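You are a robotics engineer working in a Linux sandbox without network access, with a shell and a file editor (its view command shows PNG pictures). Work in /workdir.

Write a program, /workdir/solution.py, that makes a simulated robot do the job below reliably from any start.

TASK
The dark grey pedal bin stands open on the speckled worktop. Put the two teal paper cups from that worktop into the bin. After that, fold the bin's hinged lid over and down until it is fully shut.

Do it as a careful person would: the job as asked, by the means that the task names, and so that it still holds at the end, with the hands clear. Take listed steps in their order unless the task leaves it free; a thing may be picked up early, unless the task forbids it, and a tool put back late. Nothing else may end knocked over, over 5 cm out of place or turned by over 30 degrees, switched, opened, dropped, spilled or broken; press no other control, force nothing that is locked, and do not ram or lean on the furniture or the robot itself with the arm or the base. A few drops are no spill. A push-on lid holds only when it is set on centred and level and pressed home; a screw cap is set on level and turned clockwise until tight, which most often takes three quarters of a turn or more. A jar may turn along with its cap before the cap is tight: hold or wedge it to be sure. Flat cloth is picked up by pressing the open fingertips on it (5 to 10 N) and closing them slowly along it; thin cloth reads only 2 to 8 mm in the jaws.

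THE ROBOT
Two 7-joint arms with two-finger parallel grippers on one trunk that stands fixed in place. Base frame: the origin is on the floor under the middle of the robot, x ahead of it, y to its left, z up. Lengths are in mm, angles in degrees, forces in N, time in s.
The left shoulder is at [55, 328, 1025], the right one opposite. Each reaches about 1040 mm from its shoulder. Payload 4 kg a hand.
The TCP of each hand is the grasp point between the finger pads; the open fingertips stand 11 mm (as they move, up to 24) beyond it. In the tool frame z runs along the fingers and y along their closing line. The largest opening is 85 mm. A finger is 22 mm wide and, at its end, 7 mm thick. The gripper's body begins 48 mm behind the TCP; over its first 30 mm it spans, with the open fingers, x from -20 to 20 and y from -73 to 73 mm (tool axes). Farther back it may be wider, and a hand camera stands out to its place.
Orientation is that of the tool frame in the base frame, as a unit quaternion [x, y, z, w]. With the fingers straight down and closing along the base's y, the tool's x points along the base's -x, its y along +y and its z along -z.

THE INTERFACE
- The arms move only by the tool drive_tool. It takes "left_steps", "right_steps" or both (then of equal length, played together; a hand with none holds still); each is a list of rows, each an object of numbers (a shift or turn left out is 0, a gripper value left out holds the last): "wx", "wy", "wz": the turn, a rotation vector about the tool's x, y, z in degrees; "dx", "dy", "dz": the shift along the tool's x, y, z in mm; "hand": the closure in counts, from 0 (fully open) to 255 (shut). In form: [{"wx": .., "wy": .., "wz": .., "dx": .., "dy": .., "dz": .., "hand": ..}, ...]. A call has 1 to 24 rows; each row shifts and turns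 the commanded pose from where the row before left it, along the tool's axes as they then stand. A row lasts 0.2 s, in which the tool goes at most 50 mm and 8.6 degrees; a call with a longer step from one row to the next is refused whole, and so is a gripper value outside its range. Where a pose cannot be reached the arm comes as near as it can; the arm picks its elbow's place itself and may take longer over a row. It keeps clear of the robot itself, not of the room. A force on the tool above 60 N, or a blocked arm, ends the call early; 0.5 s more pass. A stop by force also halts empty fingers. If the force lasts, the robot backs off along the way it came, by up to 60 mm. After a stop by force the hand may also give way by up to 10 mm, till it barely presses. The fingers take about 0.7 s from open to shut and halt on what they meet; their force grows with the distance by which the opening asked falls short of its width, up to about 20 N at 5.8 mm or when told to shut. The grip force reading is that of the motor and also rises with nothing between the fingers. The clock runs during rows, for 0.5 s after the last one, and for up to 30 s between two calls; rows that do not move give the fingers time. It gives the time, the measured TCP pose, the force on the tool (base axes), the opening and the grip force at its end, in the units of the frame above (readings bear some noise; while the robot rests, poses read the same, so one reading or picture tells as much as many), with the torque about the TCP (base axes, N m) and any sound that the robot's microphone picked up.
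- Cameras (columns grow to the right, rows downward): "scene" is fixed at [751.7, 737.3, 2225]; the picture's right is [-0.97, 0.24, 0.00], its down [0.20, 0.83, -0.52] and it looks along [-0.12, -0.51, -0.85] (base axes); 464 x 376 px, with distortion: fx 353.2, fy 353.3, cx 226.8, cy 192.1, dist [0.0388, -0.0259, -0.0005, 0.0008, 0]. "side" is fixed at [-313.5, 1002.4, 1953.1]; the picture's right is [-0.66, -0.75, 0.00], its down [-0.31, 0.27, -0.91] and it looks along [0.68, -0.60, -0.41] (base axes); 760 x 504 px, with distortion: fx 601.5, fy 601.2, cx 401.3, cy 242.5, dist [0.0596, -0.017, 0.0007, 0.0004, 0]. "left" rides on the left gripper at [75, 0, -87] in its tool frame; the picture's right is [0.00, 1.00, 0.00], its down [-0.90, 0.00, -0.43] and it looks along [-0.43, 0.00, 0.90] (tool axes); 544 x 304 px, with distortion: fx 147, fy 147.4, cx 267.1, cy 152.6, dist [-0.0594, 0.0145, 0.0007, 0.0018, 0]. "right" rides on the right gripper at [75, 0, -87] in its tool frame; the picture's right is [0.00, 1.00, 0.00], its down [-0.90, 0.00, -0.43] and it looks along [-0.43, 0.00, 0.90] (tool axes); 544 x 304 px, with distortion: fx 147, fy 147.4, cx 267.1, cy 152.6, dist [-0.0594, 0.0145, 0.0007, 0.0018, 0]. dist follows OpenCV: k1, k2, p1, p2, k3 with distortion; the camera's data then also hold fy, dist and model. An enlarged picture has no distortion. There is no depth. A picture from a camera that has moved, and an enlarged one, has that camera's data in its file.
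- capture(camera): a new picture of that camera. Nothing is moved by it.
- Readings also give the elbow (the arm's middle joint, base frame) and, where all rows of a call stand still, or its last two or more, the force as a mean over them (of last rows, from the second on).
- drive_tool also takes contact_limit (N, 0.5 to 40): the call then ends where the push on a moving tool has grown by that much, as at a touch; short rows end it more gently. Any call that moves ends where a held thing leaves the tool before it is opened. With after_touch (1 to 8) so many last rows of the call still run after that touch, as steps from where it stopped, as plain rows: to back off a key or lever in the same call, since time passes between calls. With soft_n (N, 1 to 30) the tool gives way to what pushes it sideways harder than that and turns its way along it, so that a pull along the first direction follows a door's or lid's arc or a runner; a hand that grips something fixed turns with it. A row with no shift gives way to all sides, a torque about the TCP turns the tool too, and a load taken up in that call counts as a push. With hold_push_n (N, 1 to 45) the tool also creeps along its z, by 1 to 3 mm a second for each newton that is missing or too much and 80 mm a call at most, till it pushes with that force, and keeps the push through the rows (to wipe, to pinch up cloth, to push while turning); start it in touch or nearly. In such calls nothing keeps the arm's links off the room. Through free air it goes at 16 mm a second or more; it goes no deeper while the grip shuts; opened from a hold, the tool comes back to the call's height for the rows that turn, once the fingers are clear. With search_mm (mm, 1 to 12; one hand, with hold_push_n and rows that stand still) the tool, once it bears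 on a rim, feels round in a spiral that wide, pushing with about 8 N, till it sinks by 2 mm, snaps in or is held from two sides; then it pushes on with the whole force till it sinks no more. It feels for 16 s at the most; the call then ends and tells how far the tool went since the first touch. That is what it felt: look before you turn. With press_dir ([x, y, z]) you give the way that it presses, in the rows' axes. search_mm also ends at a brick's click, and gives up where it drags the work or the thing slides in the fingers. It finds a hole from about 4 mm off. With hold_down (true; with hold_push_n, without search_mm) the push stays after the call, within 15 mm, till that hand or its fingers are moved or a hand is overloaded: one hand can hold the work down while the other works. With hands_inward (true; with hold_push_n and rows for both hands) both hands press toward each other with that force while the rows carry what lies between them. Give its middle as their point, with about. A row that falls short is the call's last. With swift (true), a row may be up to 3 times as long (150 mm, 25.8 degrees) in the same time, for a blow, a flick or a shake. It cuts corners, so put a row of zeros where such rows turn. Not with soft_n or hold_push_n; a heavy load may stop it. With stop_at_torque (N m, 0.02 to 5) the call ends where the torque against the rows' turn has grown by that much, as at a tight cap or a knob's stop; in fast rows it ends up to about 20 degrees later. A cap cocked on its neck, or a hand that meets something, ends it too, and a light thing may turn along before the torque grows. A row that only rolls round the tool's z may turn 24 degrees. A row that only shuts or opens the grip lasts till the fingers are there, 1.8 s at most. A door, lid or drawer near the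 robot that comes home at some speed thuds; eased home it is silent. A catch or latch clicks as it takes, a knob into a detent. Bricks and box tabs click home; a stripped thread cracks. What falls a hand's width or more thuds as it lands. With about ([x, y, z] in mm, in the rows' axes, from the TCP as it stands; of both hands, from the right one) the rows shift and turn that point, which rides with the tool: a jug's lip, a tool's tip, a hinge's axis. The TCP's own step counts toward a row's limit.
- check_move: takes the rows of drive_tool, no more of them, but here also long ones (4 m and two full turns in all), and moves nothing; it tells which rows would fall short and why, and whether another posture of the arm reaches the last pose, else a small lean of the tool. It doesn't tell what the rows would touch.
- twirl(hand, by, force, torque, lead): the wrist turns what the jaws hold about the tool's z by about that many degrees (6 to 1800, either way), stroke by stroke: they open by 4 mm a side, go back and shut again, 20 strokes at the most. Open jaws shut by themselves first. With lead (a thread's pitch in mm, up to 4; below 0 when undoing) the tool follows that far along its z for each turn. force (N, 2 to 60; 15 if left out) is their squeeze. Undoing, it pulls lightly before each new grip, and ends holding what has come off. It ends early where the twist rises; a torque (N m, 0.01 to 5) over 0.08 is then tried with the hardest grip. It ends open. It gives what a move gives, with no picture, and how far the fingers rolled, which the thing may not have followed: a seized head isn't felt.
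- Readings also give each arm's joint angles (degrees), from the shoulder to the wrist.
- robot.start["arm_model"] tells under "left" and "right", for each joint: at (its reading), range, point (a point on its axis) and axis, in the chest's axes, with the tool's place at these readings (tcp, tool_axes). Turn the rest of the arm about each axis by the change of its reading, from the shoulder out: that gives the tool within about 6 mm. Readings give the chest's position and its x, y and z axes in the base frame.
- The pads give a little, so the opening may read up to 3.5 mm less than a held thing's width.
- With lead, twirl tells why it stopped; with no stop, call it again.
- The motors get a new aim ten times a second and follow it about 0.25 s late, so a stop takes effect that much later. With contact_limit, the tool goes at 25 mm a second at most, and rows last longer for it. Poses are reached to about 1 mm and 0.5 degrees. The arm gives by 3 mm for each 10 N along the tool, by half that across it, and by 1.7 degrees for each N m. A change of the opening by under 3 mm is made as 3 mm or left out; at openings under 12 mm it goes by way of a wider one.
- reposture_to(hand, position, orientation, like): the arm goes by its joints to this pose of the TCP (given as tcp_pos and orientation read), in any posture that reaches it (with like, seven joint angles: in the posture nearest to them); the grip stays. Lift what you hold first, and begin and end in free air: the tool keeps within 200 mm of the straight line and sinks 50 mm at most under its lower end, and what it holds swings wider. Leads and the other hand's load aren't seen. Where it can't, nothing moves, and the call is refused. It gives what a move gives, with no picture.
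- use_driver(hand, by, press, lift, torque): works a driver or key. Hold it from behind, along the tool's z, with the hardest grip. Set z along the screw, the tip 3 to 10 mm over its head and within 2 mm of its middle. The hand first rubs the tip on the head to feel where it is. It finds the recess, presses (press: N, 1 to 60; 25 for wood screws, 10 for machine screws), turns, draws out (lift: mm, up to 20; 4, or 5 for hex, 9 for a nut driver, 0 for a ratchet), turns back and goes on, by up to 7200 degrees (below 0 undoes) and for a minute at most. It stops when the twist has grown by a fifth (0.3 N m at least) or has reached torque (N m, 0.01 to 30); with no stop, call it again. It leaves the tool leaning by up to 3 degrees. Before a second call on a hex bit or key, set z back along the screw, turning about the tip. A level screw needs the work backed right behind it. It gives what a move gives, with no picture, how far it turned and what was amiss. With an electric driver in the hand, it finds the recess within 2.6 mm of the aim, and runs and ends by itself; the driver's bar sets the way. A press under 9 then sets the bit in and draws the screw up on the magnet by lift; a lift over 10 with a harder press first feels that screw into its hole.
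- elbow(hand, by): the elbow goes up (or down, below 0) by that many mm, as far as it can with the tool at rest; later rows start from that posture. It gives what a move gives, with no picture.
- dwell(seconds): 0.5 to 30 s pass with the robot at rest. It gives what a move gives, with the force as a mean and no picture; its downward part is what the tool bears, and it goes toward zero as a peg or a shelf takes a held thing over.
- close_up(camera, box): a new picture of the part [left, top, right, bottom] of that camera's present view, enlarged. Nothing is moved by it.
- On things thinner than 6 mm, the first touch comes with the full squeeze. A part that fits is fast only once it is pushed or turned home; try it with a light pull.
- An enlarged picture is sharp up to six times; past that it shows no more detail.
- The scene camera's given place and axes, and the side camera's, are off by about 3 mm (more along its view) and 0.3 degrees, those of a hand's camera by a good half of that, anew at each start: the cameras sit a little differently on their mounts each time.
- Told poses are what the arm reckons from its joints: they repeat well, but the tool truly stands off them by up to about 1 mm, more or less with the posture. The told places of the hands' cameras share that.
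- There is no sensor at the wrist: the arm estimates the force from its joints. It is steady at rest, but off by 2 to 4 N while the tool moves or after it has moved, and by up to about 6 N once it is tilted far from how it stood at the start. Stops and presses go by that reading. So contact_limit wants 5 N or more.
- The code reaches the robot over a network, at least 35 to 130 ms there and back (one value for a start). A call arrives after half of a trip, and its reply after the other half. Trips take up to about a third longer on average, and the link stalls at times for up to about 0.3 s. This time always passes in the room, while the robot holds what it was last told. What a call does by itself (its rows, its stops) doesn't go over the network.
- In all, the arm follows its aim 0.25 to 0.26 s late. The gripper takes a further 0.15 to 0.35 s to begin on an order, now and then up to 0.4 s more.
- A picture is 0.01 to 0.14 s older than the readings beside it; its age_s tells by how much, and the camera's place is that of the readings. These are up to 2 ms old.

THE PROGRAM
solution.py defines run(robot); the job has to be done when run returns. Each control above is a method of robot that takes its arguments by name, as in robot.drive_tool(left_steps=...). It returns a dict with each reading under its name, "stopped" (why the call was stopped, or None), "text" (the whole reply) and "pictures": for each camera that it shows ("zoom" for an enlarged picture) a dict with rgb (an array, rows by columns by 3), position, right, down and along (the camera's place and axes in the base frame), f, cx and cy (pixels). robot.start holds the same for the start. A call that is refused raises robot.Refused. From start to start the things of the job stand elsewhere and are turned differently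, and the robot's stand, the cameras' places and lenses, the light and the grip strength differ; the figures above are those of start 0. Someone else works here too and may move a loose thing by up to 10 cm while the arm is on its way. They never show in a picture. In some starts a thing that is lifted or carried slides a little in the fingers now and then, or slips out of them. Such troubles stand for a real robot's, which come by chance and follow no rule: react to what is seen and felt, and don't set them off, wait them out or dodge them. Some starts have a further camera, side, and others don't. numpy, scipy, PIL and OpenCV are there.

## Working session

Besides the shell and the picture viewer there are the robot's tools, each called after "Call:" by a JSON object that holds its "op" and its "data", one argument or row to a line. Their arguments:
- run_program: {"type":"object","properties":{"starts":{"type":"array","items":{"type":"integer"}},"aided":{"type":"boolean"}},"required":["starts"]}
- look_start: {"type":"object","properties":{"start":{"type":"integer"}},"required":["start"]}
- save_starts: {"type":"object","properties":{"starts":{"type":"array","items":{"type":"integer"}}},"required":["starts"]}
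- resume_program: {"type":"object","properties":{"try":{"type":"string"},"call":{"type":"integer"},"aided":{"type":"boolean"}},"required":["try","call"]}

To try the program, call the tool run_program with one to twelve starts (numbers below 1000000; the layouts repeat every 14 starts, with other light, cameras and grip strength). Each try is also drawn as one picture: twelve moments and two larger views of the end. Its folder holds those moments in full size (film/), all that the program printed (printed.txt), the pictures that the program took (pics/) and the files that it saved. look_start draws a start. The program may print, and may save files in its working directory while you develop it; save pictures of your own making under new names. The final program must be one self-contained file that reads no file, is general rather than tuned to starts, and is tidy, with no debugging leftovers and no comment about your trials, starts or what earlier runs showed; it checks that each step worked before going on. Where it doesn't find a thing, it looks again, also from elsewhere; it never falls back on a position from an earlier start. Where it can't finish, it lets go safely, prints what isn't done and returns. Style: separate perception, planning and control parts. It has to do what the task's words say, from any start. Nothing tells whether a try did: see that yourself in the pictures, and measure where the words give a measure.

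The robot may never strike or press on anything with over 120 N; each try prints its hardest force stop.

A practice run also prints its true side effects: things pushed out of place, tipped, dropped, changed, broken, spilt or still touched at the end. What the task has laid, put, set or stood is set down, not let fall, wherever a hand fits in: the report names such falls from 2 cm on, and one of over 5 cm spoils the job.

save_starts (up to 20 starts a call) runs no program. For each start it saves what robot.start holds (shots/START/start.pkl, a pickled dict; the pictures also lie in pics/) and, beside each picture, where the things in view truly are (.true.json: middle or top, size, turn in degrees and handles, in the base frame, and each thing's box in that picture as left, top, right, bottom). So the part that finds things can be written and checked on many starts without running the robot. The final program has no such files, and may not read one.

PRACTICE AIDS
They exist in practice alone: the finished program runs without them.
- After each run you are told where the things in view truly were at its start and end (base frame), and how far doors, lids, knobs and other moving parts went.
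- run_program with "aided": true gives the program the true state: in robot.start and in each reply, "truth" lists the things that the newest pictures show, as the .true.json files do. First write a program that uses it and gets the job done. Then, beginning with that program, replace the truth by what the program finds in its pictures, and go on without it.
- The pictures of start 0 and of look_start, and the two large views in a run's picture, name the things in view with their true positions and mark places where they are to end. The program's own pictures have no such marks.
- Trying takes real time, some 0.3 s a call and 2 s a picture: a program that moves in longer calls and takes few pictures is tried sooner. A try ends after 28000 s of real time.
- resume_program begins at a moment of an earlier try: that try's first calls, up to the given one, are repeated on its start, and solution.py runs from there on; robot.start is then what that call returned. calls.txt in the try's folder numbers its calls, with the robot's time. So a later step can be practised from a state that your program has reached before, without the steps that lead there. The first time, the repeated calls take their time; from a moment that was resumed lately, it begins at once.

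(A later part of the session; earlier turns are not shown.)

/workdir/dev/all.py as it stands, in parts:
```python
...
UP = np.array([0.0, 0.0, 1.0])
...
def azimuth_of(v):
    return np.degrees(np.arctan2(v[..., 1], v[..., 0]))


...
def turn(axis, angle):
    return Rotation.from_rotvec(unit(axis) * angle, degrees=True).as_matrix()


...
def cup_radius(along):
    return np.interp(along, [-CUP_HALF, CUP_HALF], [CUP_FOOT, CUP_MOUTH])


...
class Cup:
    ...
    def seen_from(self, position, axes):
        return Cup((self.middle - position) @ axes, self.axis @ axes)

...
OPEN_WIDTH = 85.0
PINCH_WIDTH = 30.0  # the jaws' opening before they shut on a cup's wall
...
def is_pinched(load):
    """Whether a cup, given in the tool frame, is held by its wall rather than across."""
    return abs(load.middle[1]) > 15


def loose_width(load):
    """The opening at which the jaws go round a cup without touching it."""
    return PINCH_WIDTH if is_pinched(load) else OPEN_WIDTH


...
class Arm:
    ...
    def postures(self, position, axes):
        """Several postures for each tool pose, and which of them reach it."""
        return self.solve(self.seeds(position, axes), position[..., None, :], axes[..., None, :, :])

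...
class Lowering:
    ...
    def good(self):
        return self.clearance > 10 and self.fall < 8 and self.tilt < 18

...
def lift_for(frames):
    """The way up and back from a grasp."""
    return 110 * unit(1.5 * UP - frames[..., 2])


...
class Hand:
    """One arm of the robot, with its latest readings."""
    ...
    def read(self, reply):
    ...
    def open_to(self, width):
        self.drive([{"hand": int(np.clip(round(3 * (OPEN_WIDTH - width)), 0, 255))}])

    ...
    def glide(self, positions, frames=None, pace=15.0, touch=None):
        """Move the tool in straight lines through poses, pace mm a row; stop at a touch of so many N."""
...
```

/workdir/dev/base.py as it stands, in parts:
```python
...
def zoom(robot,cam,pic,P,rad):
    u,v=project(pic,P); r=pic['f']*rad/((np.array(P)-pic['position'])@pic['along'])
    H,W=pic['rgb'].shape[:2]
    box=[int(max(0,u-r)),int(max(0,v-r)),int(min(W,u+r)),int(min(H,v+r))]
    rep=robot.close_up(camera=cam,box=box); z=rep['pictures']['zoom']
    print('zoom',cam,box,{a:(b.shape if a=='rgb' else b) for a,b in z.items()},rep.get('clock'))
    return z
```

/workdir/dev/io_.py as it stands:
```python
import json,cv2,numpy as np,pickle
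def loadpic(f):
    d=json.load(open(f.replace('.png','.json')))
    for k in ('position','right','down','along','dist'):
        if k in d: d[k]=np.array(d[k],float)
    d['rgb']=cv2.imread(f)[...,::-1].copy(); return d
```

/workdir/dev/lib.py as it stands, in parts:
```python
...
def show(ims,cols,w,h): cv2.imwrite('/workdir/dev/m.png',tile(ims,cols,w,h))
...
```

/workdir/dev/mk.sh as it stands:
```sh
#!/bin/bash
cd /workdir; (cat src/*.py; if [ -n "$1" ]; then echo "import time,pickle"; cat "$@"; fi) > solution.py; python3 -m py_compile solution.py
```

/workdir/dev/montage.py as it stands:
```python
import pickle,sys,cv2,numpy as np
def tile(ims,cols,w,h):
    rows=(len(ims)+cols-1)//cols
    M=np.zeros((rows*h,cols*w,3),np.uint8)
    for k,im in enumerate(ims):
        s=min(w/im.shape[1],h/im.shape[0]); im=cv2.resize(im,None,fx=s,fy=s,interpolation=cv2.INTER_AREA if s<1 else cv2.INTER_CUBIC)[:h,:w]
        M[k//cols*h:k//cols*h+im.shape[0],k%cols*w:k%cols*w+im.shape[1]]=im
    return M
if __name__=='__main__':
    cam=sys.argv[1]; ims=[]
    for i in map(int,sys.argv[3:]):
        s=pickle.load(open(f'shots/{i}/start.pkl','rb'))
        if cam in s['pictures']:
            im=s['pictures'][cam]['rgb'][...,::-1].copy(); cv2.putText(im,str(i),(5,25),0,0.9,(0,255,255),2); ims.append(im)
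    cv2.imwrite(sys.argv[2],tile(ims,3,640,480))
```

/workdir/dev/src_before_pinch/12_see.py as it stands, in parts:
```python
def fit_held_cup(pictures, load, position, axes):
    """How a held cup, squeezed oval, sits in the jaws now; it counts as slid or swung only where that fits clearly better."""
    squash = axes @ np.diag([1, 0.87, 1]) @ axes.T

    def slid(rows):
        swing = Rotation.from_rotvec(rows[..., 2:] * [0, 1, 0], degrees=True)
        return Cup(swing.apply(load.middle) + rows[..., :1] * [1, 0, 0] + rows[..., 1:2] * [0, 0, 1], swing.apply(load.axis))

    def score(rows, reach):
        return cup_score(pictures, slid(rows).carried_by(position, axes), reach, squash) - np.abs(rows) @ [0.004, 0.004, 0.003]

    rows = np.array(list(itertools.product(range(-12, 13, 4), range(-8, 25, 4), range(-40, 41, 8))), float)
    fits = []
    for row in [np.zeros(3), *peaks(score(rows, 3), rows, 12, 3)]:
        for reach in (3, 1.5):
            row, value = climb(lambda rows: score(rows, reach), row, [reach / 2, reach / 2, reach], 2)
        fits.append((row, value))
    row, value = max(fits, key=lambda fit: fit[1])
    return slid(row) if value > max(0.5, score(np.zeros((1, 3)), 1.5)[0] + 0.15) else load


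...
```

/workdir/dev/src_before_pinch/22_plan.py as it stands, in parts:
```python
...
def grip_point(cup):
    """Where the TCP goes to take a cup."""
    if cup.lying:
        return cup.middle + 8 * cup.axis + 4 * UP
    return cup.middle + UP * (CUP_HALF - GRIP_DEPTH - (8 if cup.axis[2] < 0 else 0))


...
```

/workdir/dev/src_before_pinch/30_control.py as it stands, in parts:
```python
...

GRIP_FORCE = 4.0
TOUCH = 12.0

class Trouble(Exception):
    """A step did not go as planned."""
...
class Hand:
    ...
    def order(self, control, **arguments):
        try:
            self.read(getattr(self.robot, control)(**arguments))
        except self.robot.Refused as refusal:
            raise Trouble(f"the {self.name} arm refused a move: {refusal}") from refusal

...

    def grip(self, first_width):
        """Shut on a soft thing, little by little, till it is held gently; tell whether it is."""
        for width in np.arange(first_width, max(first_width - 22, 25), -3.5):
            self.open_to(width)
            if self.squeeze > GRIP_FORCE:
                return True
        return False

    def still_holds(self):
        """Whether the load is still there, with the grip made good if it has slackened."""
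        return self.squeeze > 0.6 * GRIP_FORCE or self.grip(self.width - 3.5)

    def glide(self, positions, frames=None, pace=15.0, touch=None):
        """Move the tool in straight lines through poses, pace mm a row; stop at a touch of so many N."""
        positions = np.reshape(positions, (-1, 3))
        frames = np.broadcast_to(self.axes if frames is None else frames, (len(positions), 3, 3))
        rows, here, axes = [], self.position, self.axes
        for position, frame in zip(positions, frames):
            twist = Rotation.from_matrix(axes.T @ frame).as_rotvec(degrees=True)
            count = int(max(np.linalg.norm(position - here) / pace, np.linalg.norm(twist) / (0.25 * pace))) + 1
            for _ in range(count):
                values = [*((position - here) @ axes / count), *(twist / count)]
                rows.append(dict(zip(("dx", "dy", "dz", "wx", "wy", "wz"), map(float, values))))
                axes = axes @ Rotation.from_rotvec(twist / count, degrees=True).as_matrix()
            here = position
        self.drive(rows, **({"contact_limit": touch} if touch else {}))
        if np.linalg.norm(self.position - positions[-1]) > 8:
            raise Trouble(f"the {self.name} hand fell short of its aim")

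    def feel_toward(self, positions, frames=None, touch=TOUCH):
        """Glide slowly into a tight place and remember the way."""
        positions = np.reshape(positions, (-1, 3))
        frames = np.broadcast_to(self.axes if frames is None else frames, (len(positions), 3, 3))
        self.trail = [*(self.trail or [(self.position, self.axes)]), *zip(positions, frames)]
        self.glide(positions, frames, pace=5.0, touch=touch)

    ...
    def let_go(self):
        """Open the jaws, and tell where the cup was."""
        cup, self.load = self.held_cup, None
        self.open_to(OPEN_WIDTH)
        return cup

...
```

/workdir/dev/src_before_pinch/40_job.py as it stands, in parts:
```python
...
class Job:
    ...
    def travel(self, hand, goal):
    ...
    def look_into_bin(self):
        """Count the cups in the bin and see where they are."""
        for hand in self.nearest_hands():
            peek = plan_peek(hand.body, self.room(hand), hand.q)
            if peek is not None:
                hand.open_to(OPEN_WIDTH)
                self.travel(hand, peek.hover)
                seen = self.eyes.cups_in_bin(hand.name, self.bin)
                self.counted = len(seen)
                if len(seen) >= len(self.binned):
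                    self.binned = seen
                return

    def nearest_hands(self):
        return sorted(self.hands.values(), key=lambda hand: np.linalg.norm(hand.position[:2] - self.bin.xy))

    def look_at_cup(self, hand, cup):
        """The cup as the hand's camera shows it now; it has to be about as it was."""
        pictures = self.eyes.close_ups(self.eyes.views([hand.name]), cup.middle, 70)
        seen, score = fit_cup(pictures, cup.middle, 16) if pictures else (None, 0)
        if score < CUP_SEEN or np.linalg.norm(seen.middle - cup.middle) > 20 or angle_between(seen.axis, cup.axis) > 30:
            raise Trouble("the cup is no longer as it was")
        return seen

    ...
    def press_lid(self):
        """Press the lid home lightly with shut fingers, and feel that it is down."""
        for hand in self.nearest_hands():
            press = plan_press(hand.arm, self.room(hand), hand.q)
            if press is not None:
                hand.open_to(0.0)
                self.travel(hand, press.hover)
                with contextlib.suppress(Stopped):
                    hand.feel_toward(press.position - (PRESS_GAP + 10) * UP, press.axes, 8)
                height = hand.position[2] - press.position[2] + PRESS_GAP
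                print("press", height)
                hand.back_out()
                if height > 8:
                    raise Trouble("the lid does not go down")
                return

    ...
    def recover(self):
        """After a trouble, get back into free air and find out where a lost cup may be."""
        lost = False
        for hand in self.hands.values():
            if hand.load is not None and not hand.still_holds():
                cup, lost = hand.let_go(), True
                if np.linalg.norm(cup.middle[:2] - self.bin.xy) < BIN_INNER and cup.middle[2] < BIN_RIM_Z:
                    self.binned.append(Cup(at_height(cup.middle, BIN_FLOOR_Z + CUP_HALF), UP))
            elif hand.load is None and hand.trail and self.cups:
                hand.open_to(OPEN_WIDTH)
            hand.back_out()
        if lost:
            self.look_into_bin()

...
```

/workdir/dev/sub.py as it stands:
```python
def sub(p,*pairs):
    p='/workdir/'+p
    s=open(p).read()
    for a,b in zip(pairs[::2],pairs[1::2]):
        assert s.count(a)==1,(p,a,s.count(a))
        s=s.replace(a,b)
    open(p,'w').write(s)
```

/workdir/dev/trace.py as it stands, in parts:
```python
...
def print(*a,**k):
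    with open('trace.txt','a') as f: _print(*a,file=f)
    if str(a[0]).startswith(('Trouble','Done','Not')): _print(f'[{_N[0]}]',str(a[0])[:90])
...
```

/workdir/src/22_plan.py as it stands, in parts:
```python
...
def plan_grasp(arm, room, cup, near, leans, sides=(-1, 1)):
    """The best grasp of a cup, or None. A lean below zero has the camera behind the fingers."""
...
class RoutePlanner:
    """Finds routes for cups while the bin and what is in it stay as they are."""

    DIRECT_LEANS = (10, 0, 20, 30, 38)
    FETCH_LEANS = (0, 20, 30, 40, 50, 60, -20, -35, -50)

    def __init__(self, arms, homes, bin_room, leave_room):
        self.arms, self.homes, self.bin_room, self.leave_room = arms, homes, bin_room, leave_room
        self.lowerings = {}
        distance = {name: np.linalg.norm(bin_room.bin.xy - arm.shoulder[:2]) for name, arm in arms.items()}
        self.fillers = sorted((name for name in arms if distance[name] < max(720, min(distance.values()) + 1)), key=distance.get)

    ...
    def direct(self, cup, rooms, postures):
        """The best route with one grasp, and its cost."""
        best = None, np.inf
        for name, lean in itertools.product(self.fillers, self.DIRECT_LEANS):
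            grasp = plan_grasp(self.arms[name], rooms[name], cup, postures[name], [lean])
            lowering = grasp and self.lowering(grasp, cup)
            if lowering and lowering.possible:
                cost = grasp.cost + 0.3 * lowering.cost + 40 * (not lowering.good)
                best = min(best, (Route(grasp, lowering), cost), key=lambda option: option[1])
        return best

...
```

Call:
{"op": "resume_program", "data": {
  "try": "030_start0",
  "call": 78,
  "aided": true
}}

```text
start 0: the program ran to its end; ended at 109 s after 0 calls; force stops 0; side effects: none; picture: runs/031_start0/film.png
truly, at the start (base frame, mm): spare paper cup middle [593.0, 364.0, 949.0], turned 87.0 degrees; pedal bin middle [685.0, 99.0, 1082.0], turned -19.0 degrees; spare paper cup middle [831.0, 493.0, 949.0], turned 9.0 degrees; pedal bin lid middle [734.0, 239.0, 1384.0], turned to 94.0 degrees (shut 0.0, open 94.0); pedal middle [636.0, -43.0, 949.0], turned to -0.0 degrees (shut 0.0, open 6.0)
truly, at the end (base frame, mm): spare paper cup middle [593.0, 364.0, 949.0], turned 87.0 degrees; pedal bin middle [685.0, 99.0, 1082.0], turned -19.0 degrees; spare paper cup middle [832.0, 494.0, 949.0], turned 10.0 degrees; pedal bin lid middle [734.0, 239.0, 1384.0], turned to 94.0 degrees (shut 0.0, open 94.0); used mixing tub middle [1000.0, 683.0, 964.0], turned -90.0 degrees; spirit level middle [958.0, 317.0, 936.0], turned -90.0 degrees; top right studio unit drawer middle [776.0, 649.0, 779.0], slid to 0.0 (shut 0.0, open 475.0)
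truly, parts that move: pedal bin lid turns from 0 (shut) to 94 (open) degrees: 94 at the start, 94 to 94 on the way, 94 at the end; pedal turns from 0 (shut) to 6 (open) degrees: -0 at the start, -0 to -0 on the way, -0 at the end; top right studio unit drawer slides from 0 (shut) to 475 (open) mm: 0 at the start, 0 to 0 on the way, 0 at the end; second right studio unit drawer slides from 0 (shut) to 475 (open) mm: 0 at the start, 0 to 0 on the way, 0 at the end
clock: 109.2
left_tcp_pos: [785.3, 520.4, 1085.4]
left_orientation: [0.899, 0.12, 0.42, 0.013]
left_ft_force: [-2.5, -0.9, 3.0]
left_ft_torque: [-0.09, 0.11, -0.16]
left_gripper_width: 30.0
left_grasp_force: 0.0
left_joint angles: [-52.8, 54.9, -81.4, 75.1, 80.7, 48.2, -45.4]
left_elbow: [256.9, 608.0, 1272.0]
right_tcp_pos: [395.1, -339.9, 1399.9]
right_orientation: [0.879, 0.119, 0.457, -0.061]
right_ft_force: [-1.8, -1.2, 1.4]
right_ft_torque: [0.52, -0.13, -0.04]
right_gripper_width: 85.2
right_grasp_force: 0.0
right_joint angles: [-106.7, 35.8, -154.6, 79.8, 39.1, 79.7, -17.7]
right_elbow: [-26.9, -558.0, 1367.8]
left joints allow a turn about the tool's z of: [220.0, -220.0]
chest position: [0.0, 0.1, 1024.7]
chest axes: [[1.0, 0.0, 0.0], [0.0, 1.0, 0.0], [0.0, 0.0, 1.0]]
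```

View /workdir/dev/m.png

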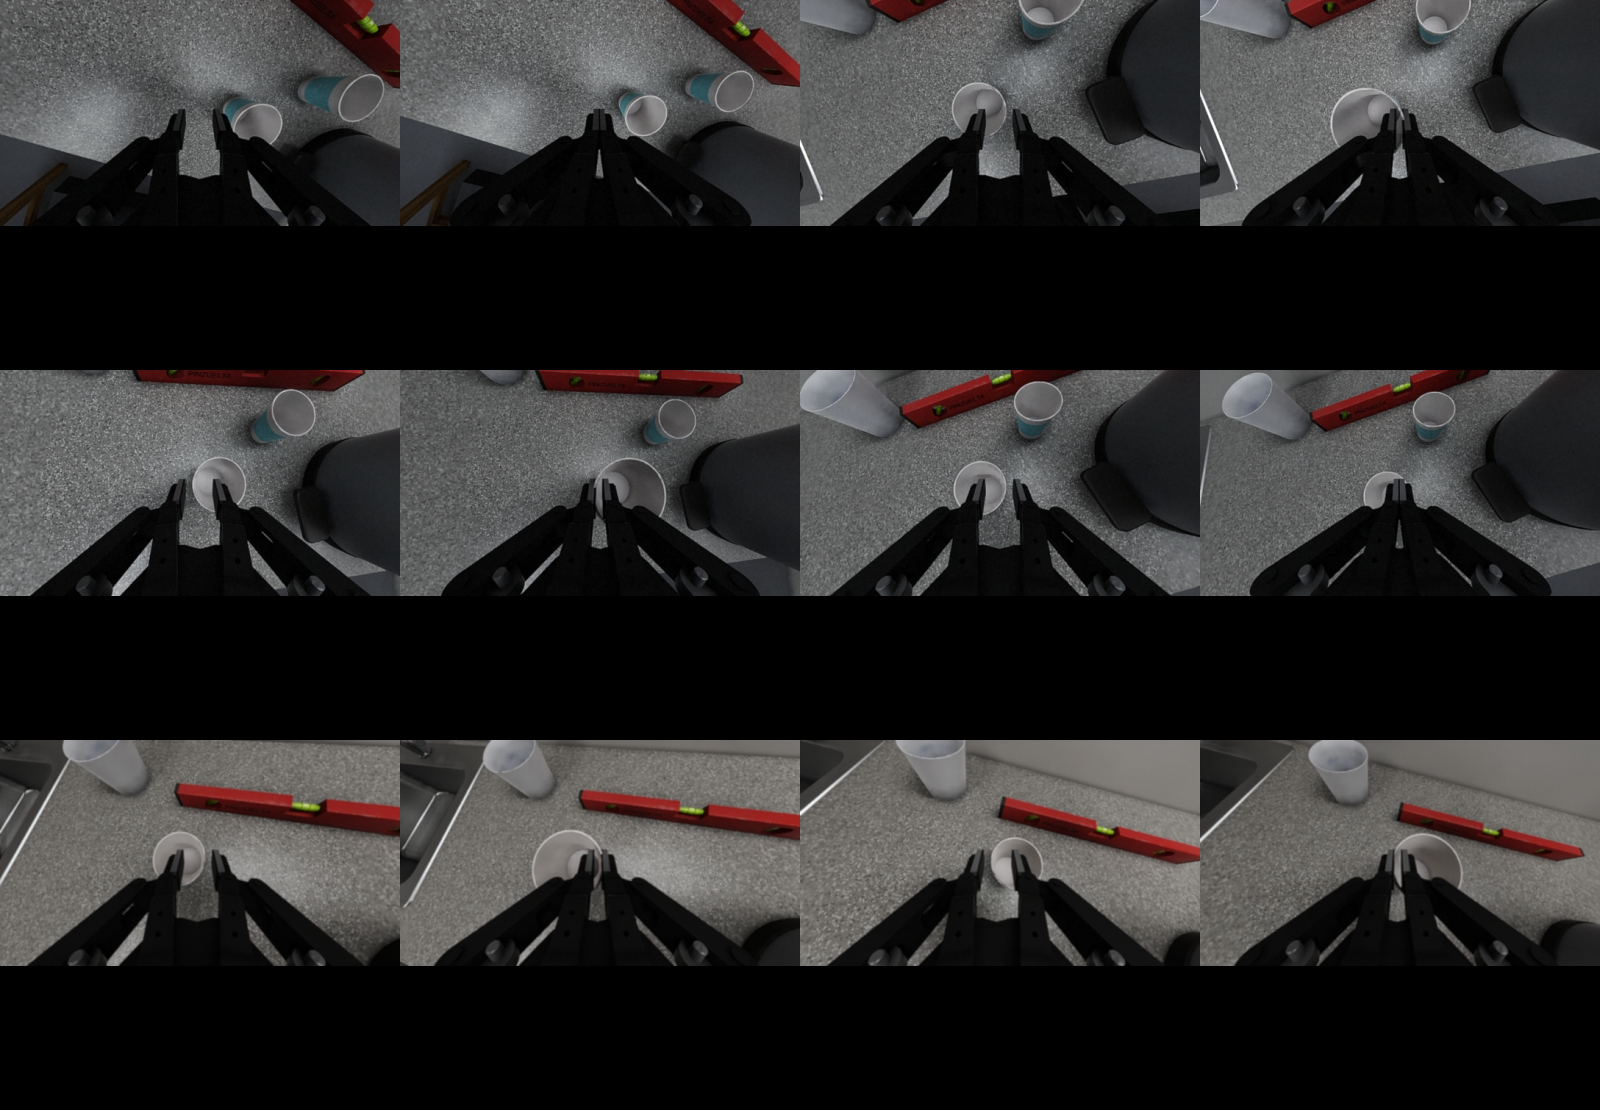

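```bash
cd /workdir; cat > dev/x2.py <<'E'
def run(robot):
    np.set_printoptions(precision=1,suppress=True,linewidth=170)
    s0=pickle.load(open('/workdir/shots/0/start.pkl','rb')); now=robot.start
    class R:
        start=s0; Refused=robot.Refused
        def __getattr__(s,n):
            def f(**k):
                r=getattr(robot,n)(**k); s.last=r
                print(n,r['left_tcp_pos'],r['left_orientation'],r['left_ft_force'],r['left_gripper_width'],r['left_joint angles'],r['stopped'],[l for l in r['text'].split('\n') if not l.startswith(('left','right','chest','clock'))])
                return r|{'stopped':None}
            return f
    r=R(); h=Hand(r,'left'); h.read(now); print(h.position,h.axes,h.q)
    A=h.axes; back=lift_for(A); pos=h.position-0.7*back; print('aim',pos,pos+back)
    h.glide(pos+UP,A,pace=9); h.open_to(PINCH_WIDTH); h.glide(pos+back,A,pace=9)
E
dev/mk.sh dev/x2.py
```

```text
(no output)
```

Call:
{"op": "resume_program", "data": {
  "try": "030_start0",
  "call": 74,
  "aided": true
}}

```text
start 0: the program crashed; ended at 109 s after 3 calls; force stops 0; side effects: none; picture: runs/032_start0/film.png
truly, at the start (base frame, mm): spare paper cup middle [593.0, 364.0, 949.0], turned 87.0 degrees; pedal bin middle [685.0, 99.0, 1082.0], turned -19.0 degrees; spare paper cup middle [831.0, 493.0, 949.0], turned 9.0 degrees; pedal bin lid middle [734.0, 239.0, 1384.0], turned to 94.0 degrees (shut 0.0, open 94.0); pedal middle [636.0, -43.0, 949.0], turned to -0.0 degrees (shut 0.0, open 6.0)
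truly, at the end (base frame, mm): spare paper cup middle [593.0, 364.0, 949.0], turned 87.0 degrees; pedal bin middle [685.0, 99.0, 1082.0], turned -19.0 degrees; spare paper cup middle [834.0, 495.0, 949.0], turned 11.0 degrees; pedal bin lid middle [734.0, 239.0, 1384.0], turned to 94.0 degrees (shut 0.0, open 94.0); used mixing tub middle [1000.0, 683.0, 964.0], turned -90.0 degrees; spirit level middle [958.0, 317.0, 936.0], turned -90.0 degrees; top right studio unit drawer middle [776.0, 649.0, 779.0], slid to 0.0 (shut 0.0, open 475.0)
truly, parts that move: pedal bin lid turns from 0 (shut) to 94 (open) degrees: 94 at the start, 94 to 94 on the way, 94 at the end; pedal turns from 0 (shut) to 6 (open) degrees: -0 at the start, -0 to -0 on the way, -0 at the end; top right studio unit drawer slides from 0 (shut) to 475 (open) mm: 0 at the start, 0 to 0 on the way, 0 at the end; second right studio unit drawer slides from 0 (shut) to 475 (open) mm: 0 at the start, 0 to 0 on the way, 0 at the end
[ 794.   523.5 1064.2] [[ 0.6  0.2  0.8]
 [ 0.2 -1.   0.1]
 [ 0.8  0.1 -0.6]] [-52.4  57.1 -80.5  76.3  84.8  46.4 -48. ]
aim [819.9 526.3 991.7] [ 782.9  522.3 1095.3]
drive_tool [821.1, 526.9, 997.7] [0.895, 0.12, 0.429, 0.01] [-5.6, 0.1, 9.3] 5.2 [-49.5, 62.3, -74.6, 76.5, 92.8, 40.7, -53.8] None []
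drive_tool [820.4, 528.0, 1002.5] [0.895, 0.12, 0.429, 0.01] [-1.4, -0.8, 3.1] 30.0 [-49.6, 61.9, -74.8, 76.3, 92.0, 40.9, -53.2] None []
drive_tool [783.4, 520.5, 1085.8] [0.897, 0.122, 0.425, 0.011] [-2.1, 0.6, 2.3] 30.0 [-53.4, 54.6, -81.2, 76.4, 81.7, 47.4, -47.0] None []
Traceback (most recent call last):
  File "solution.py", line 1683, in run
    h.glide(pos+UP,A,pace=9); h.open_to(PINCH_WIDTH); h.glide(pos+back,A,pace=9)
                                                      ~~~~~~~^^^^^^^^^^^^^^^^^^^
  File "solution.py", line 1312, in glide
    raise Trouble(f"the {self.name} hand fell short of its aim")
<run_path>.Trouble: the left hand fell short of its aim
```

```bash
cd /workdir; python3 - <<'E'
s=open('dev/x2.py').read()
a=s.index('    h.glide(pos+UP')
s=s[:a]+'''    T=lambda:print([(t['centre'],t['tilt']) for t in r.last['truth'] if 'cup' in t['name']])
    robot.close_up(camera='left',box=[180,100,360,260]); r.dwell(seconds=0.5); T()
    h.glide(pos+UP,A,pace=9); T(); robot.close_up(camera='left',box=[180,100,360,260]); h.open_to(PINCH_WIDTH); T()
    robot.close_up(camera='left',box=[180,100,360,260]); r.dwell(seconds=0.5); T(); r.dwell(seconds=1.5); T()
    robot.close_up(camera='left',box=[180,100,360,260])
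'''
open('dev/x2.py','w').write(s)
E
dev/mk.sh dev/x2.py
```

```text
(no output)
```

Call:
{"op": "resume_program", "data": {
  "try": "030_start0",
  "call": 74,
  "aided": true
}}

```text
start 0: the program crashed; ended at 104 s after 3 calls; force stops 0; side effects: none; picture: runs/033_start0/film.png
truly, at the start (base frame, mm): spare paper cup middle [593.0, 364.0, 949.0], turned 87.0 degrees; pedal bin middle [685.0, 99.0, 1082.0], turned -19.0 degrees; spare paper cup middle [831.0, 493.0, 949.0], turned 9.0 degrees; pedal bin lid middle [734.0, 239.0, 1384.0], turned to 94.0 degrees (shut 0.0, open 94.0); pedal middle [636.0, -43.0, 949.0], turned to -0.0 degrees (shut 0.0, open 6.0)
truly, at the end (base frame, mm): spare paper cup middle [593.0, 364.0, 949.0], turned 87.0 degrees; pedal bin middle [685.0, 99.0, 1082.0], turned -19.0 degrees; spare paper cup middle [807.0, 496.0, 949.0], turned 11.0 degrees; pedal bin lid middle [734.0, 239.0, 1384.0], turned to 94.0 degrees (shut 0.0, open 94.0); used mixing tub middle [1000.0, 683.0, 964.0], turned -90.0 degrees; spirit level middle [958.0, 317.0, 936.0], turned -90.0 degrees; top right studio unit drawer middle [776.0, 649.0, 779.0], slid to 0.0 (shut 0.0, open 475.0); second right studio unit drawer middle [776.0, 649.0, 636.0], slid to 0.0 (shut 0.0, open 475.0)
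truly, parts that move: pedal bin lid turns from 0 (shut) to 94 (open) degrees: 94 at the start, 94 to 94 on the way, 94 at the end; pedal turns from 0 (shut) to 6 (open) degrees: -0 at the start, -0 to -0 on the way, -0 at the end; top right studio unit drawer slides from 0 (shut) to 475 (open) mm: 0 at the start, 0 to 0 on the way, 0 at the end; second right studio unit drawer slides from 0 (shut) to 475 (open) mm: 0 at the start, 0 to 0 on the way, 0 at the end
[ 794.   523.5 1064.2] [[ 0.6  0.2  0.8]
 [ 0.2 -1.   0.1]
 [ 0.8  0.1 -0.6]] [-52.4  57.1 -80.5  76.3  84.8  46.4 -48. ]
aim [819.9 526.3 991.7] [ 782.9  522.3 1095.3]
dwell [794.0, 523.3, 1063.7] [0.897, 0.12, 0.425, 0.011] [-2.4, 1.4, 1.6] 7.6 [-52.4, 57.1, -80.4, 76.3, 84.9, 46.3, -48.1] None []
[([593.0, 364.0, 949.0], 0), ([807.0, 494.0, 1022.0], 2)]
drive_tool [808.0, 523.7, 1025.2] [0.897, 0.12, 0.425, 0.012] [-2.3, -1.9, 3.3] 0.0 [-50.8, 59.6, -76.6, 76.9, 88.5, 42.8, -51.2] stopped in row 5 (left hand): the held thing left the tool; the commanded pose is now the measured one ['stopped in row 5 (left hand): the held thing left the tool; the commanded pose is now the measured one']
Traceback (most recent call last):
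  File "solution.py", line 1685, in run
    h.glide(pos+UP,A,pace=9); T(); robot.close_up(camera='left',box=[180,100,360,260]); h.open_to(PINCH_WIDTH); T()
    ~~~~~~~^^^^^^^^^^^^^^^^^
  File "solution.py", line 1312, in glide
    raise Trouble(f"the {self.name} hand fell short of its aim")
<run_path>.Trouble: the left hand fell short of its aim
```

```bash
cd /workdir/dev; python3 - <<'E'
from lib import *
fs=sorted(glob.glob('/workdir/runs/033_start0/pics/*zoom.png'))[-4:]
show([(255*(cv2.imread(f)/255)**0.6).astype(np.uint8) for f in fs],2,700,560)
E
```

```text
(no output)
```

View /workdir/dev/m.png

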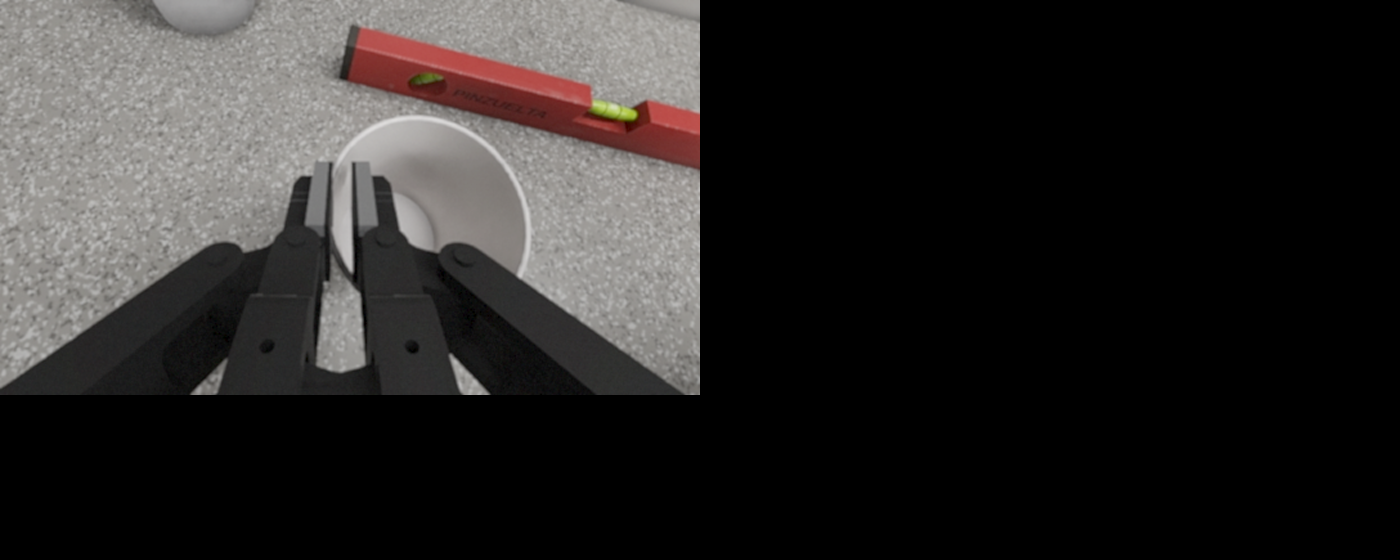

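```bash
cd /workdir/dev; python3 - <<'E'
from sub import sub
sub('src/30_control.py',
'''GRIP_FORCE = 4.0
''','''GRIP_FORCE = 2.5  # across a cup, which gives
THINNEST_WALL = 2.0  # shut jaws that read less are empty
''',
'''    def grip(self, first_width):
        """Shut on a soft thing, little by little, till it is held gently; tell whether it is."""
        for width in np.arange(first_width, max(first_width - 22, 25), -3.5):
            self.open_to(width)
            if self.squeeze > GRIP_FORCE:
                return True
        return False

    def still_holds(self):
        """Whether the load is still there, with the grip made good if it has slackened."""
        return self.squeeze > 0.6 * GRIP_FORCE or self.grip(self.width - 3.5)
''','''    def grip(self, load):
        """Shut on a cup, given in the tool frame; tell whether it is held."""
        if is_pinched(load):
            self.open_to(0.0)
            return self.width > THINNEST_WALL
        diameter = 2 * cup_radius(-load.middle @ load.axis)
        for width in np.arange(min(diameter, self.width - 3.5), diameter - 16, -3.5):
            with contextlib.suppress(Stopped):
                self.open_to(width)
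            if self.settled_squeeze() > GRIP_FORCE:
                return True
        return False

    def settled_squeeze(self):
        """The grip force once the jaws have come to rest."""
        for _ in range(4):
            width, squeeze = self.width, self.squeeze
            with contextlib.suppress(Stopped):
                self.order("dwell", seconds=0.5)
            if abs(self.width - width) < 0.7 and abs(self.squeeze - squeeze) < 1.2:
                break
        return (squeeze + self.squeeze) / 2

    def still_holds(self):
        """Whether the load is still there, with a slackened grip across it made good."""
        if is_pinched(self.load):
            return self.width > THINNEST_WALL
        return self.settled_squeeze() > 0.6 * GRIP_FORCE or self.grip(self.load)
''',
'''positions[-1]) > 8:''','''positions[-1]) > (8 if touch else 20):''',
'''        cup, self.load = self.held_cup, None
        self.open_to(OPEN_WIDTH)
''','''        cup, width, self.load = self.held_cup, loose_width(self.load), None
        self.open_to(width)
''')
sub('src/40_job.py',
'''        hand.open_to(OPEN_WIDTH)
        self.travel(hand, grasp.hover)
        seen = cup
        for share in (0.4, 0.0):
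            seen = self.look_at_cup(hand, seen)
            twist = turn(UP, azimuth_of(seen.axis) - azimuth_of(cup.axis) if cup.lying else 0)
            hand.feel_toward(grip_point(seen) + share * grasp.back, twist @ grasp.axes)
        if not hand.grip(2 * cup_radius((grip_point(seen) - seen.middle) @ seen.axis) - 10):
            raise Trouble("the jaws shut on nothing")
        hand.load, self.attempts = seen.seen_from(hand.position, hand.axes), 0
''','''        load, seen = cup.seen_from(grasp.position, grasp.axes), cup
        hand.open_to(loose_width(load))
        self.travel(hand, grasp.hover)
        for share in (0.4, 0.0):
            seen = self.look_at_cup(hand, seen)
            axes = turn(UP, azimuth_of(seen.axis) - azimuth_of(cup.axis) if cup.lying else 0) @ grasp.axes
            hand.feel_toward(seen.middle - axes @ load.middle + share * grasp.back, axes)
        hand.load, self.attempts = load, 0
        if not hand.grip(load):
            hand.let_go()
            raise Trouble("the jaws shut on nothing")
''',
'''            elif hand.load is None and hand.trail and self.cups:
                hand.open_to(OPEN_WIDTH)
''','',
'''                print("press", height)
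''','')
sub('src/12_see.py',
'''    """How a held cup, squeezed oval, sits in the jaws now; it counts as slid or swung only where that fits clearly better."""
    squash = axes @ np.diag([1, 0.87, 1]) @ axes.T
''','''    """How a held cup sits in the jaws now; it counts as slid or swung only where that fits clearly better."""
    squash = axes @ np.diag([1, 1 if is_pinched(load) else 0.92, 1]) @ axes.T
''')
sub('src/22_plan.py',
'''        for name, lean in itertools.product(self.fillers, self.DIRECT_LEANS):
            grasp = plan_grasp(self.arms[name], rooms[name], cup, postures[name], [lean])
''','''        for name, lean, side in itertools.product(self.fillers, self.DIRECT_LEANS, (-1, 1)):
            grasp = plan_grasp(self.arms[name], rooms[name], cup, postures[name], [lean], [side])
''',
'DIRECT_LEANS = (10, 0, 20, 30, 38)','DIRECT_LEANS = (5, 18, 30, 40)')
E
cat t_low.py t_s.py; grep -n "is_pinched\|loose_width" ../src/*.py | head -20
```

```text
from lib import *
for i in map(int,sys.argv[1:]):
    s=start(i); b,cups=truth(i)
    for h in HANDS:
        arm=Arm(s,h); D=np.linalg.norm(b.xy-arm.shoulder[:2])
        if D>760: continue
        for g in (0,30):
            R=leaning_tool(0,g); load=Cup(np.array([0,0,-CUP_HALF+GRIP_DEPTH]),UP).seen_from(np.zeros(3),R)
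            room=Room(b); out=f'{i} {h} D{D:.0f} g{g}'
            for first in (True,False):
                t=time.time(); L=plan_lowering(arm,load,room,first)
                p,A=arm.tool(L.path[-1]); c=load.carried_by(p,A)
                bear=azimuth_of(b.mouth-arm.shoulder); off=turn(UP,-bear)@(c.middle-b.mouth)
                out+=f' | cost {L.cost:.0f} clr {L.clearance:.1f} fall {L.fall:.1f} tilt {L.tilt:.0f} off {off[:2].round()} cam {(azimuth_of(A[:,0])-bear+180)%360-180:.0f} q1 {L.path[-1,0]:.0f} q4min {L.path[:,3].min():.0f} {time.time()-t:.1f}s'
                room=Room(b,[Cup(at_height(c.middle,BIN_FLOOR_Z+CUP_HALF),UP)])
            print(out,flush=True)
from lib import *
b,_=truth(9); ims=[]
for n in (81,86):
    p=pic('013_start9',n); cups=[]
    for k in range(2):
        t=time.time();c,s=fit_cup([p],b.xy,88,BIN_FLOOR_Z,cups); cups.append(c); print(c,s,cup_evidence(p,c,2.5).round(2).tolist())
    ims+=[overlay(p,cup_rings(cups[0])+cup_rings(cups[1]),1),cv2.cvtColor((255*p.plane('teal')).astype(np.uint8),cv2.COLOR_GRAY2BGR)]
show(ims,2,544,304)
../src/12_see.py:5:    squash = axes @ np.diag([1, 1 if is_pinched(load) else 0.92, 1]) @ axes.T
../src/20_plan.py:16:def is_pinched(load):
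../src/20_plan.py:21:def loose_width(load):
../src/20_plan.py:23:    return PINCH_WIDTH if is_pinched(load) else OPEN_WIDTH
../src/20_plan.py:327:    body = Body(arm, loose_width(load), load)
../src/22_plan.py:115:    return best_reach(Body(arm, loose_width(load), load), room, np.array(positions), frames, lift_for(frames), costs, near)
../src/30_control.py:60:        if is_pinched(load):
../src/30_control.py:83:        if is_pinched(self.load):
../src/30_control.py:121:        cup, width, self.load = self.held_cup, loose_width(self.load), None
../src/40_job.py:132:        hand.open_to(loose_width(load))
```

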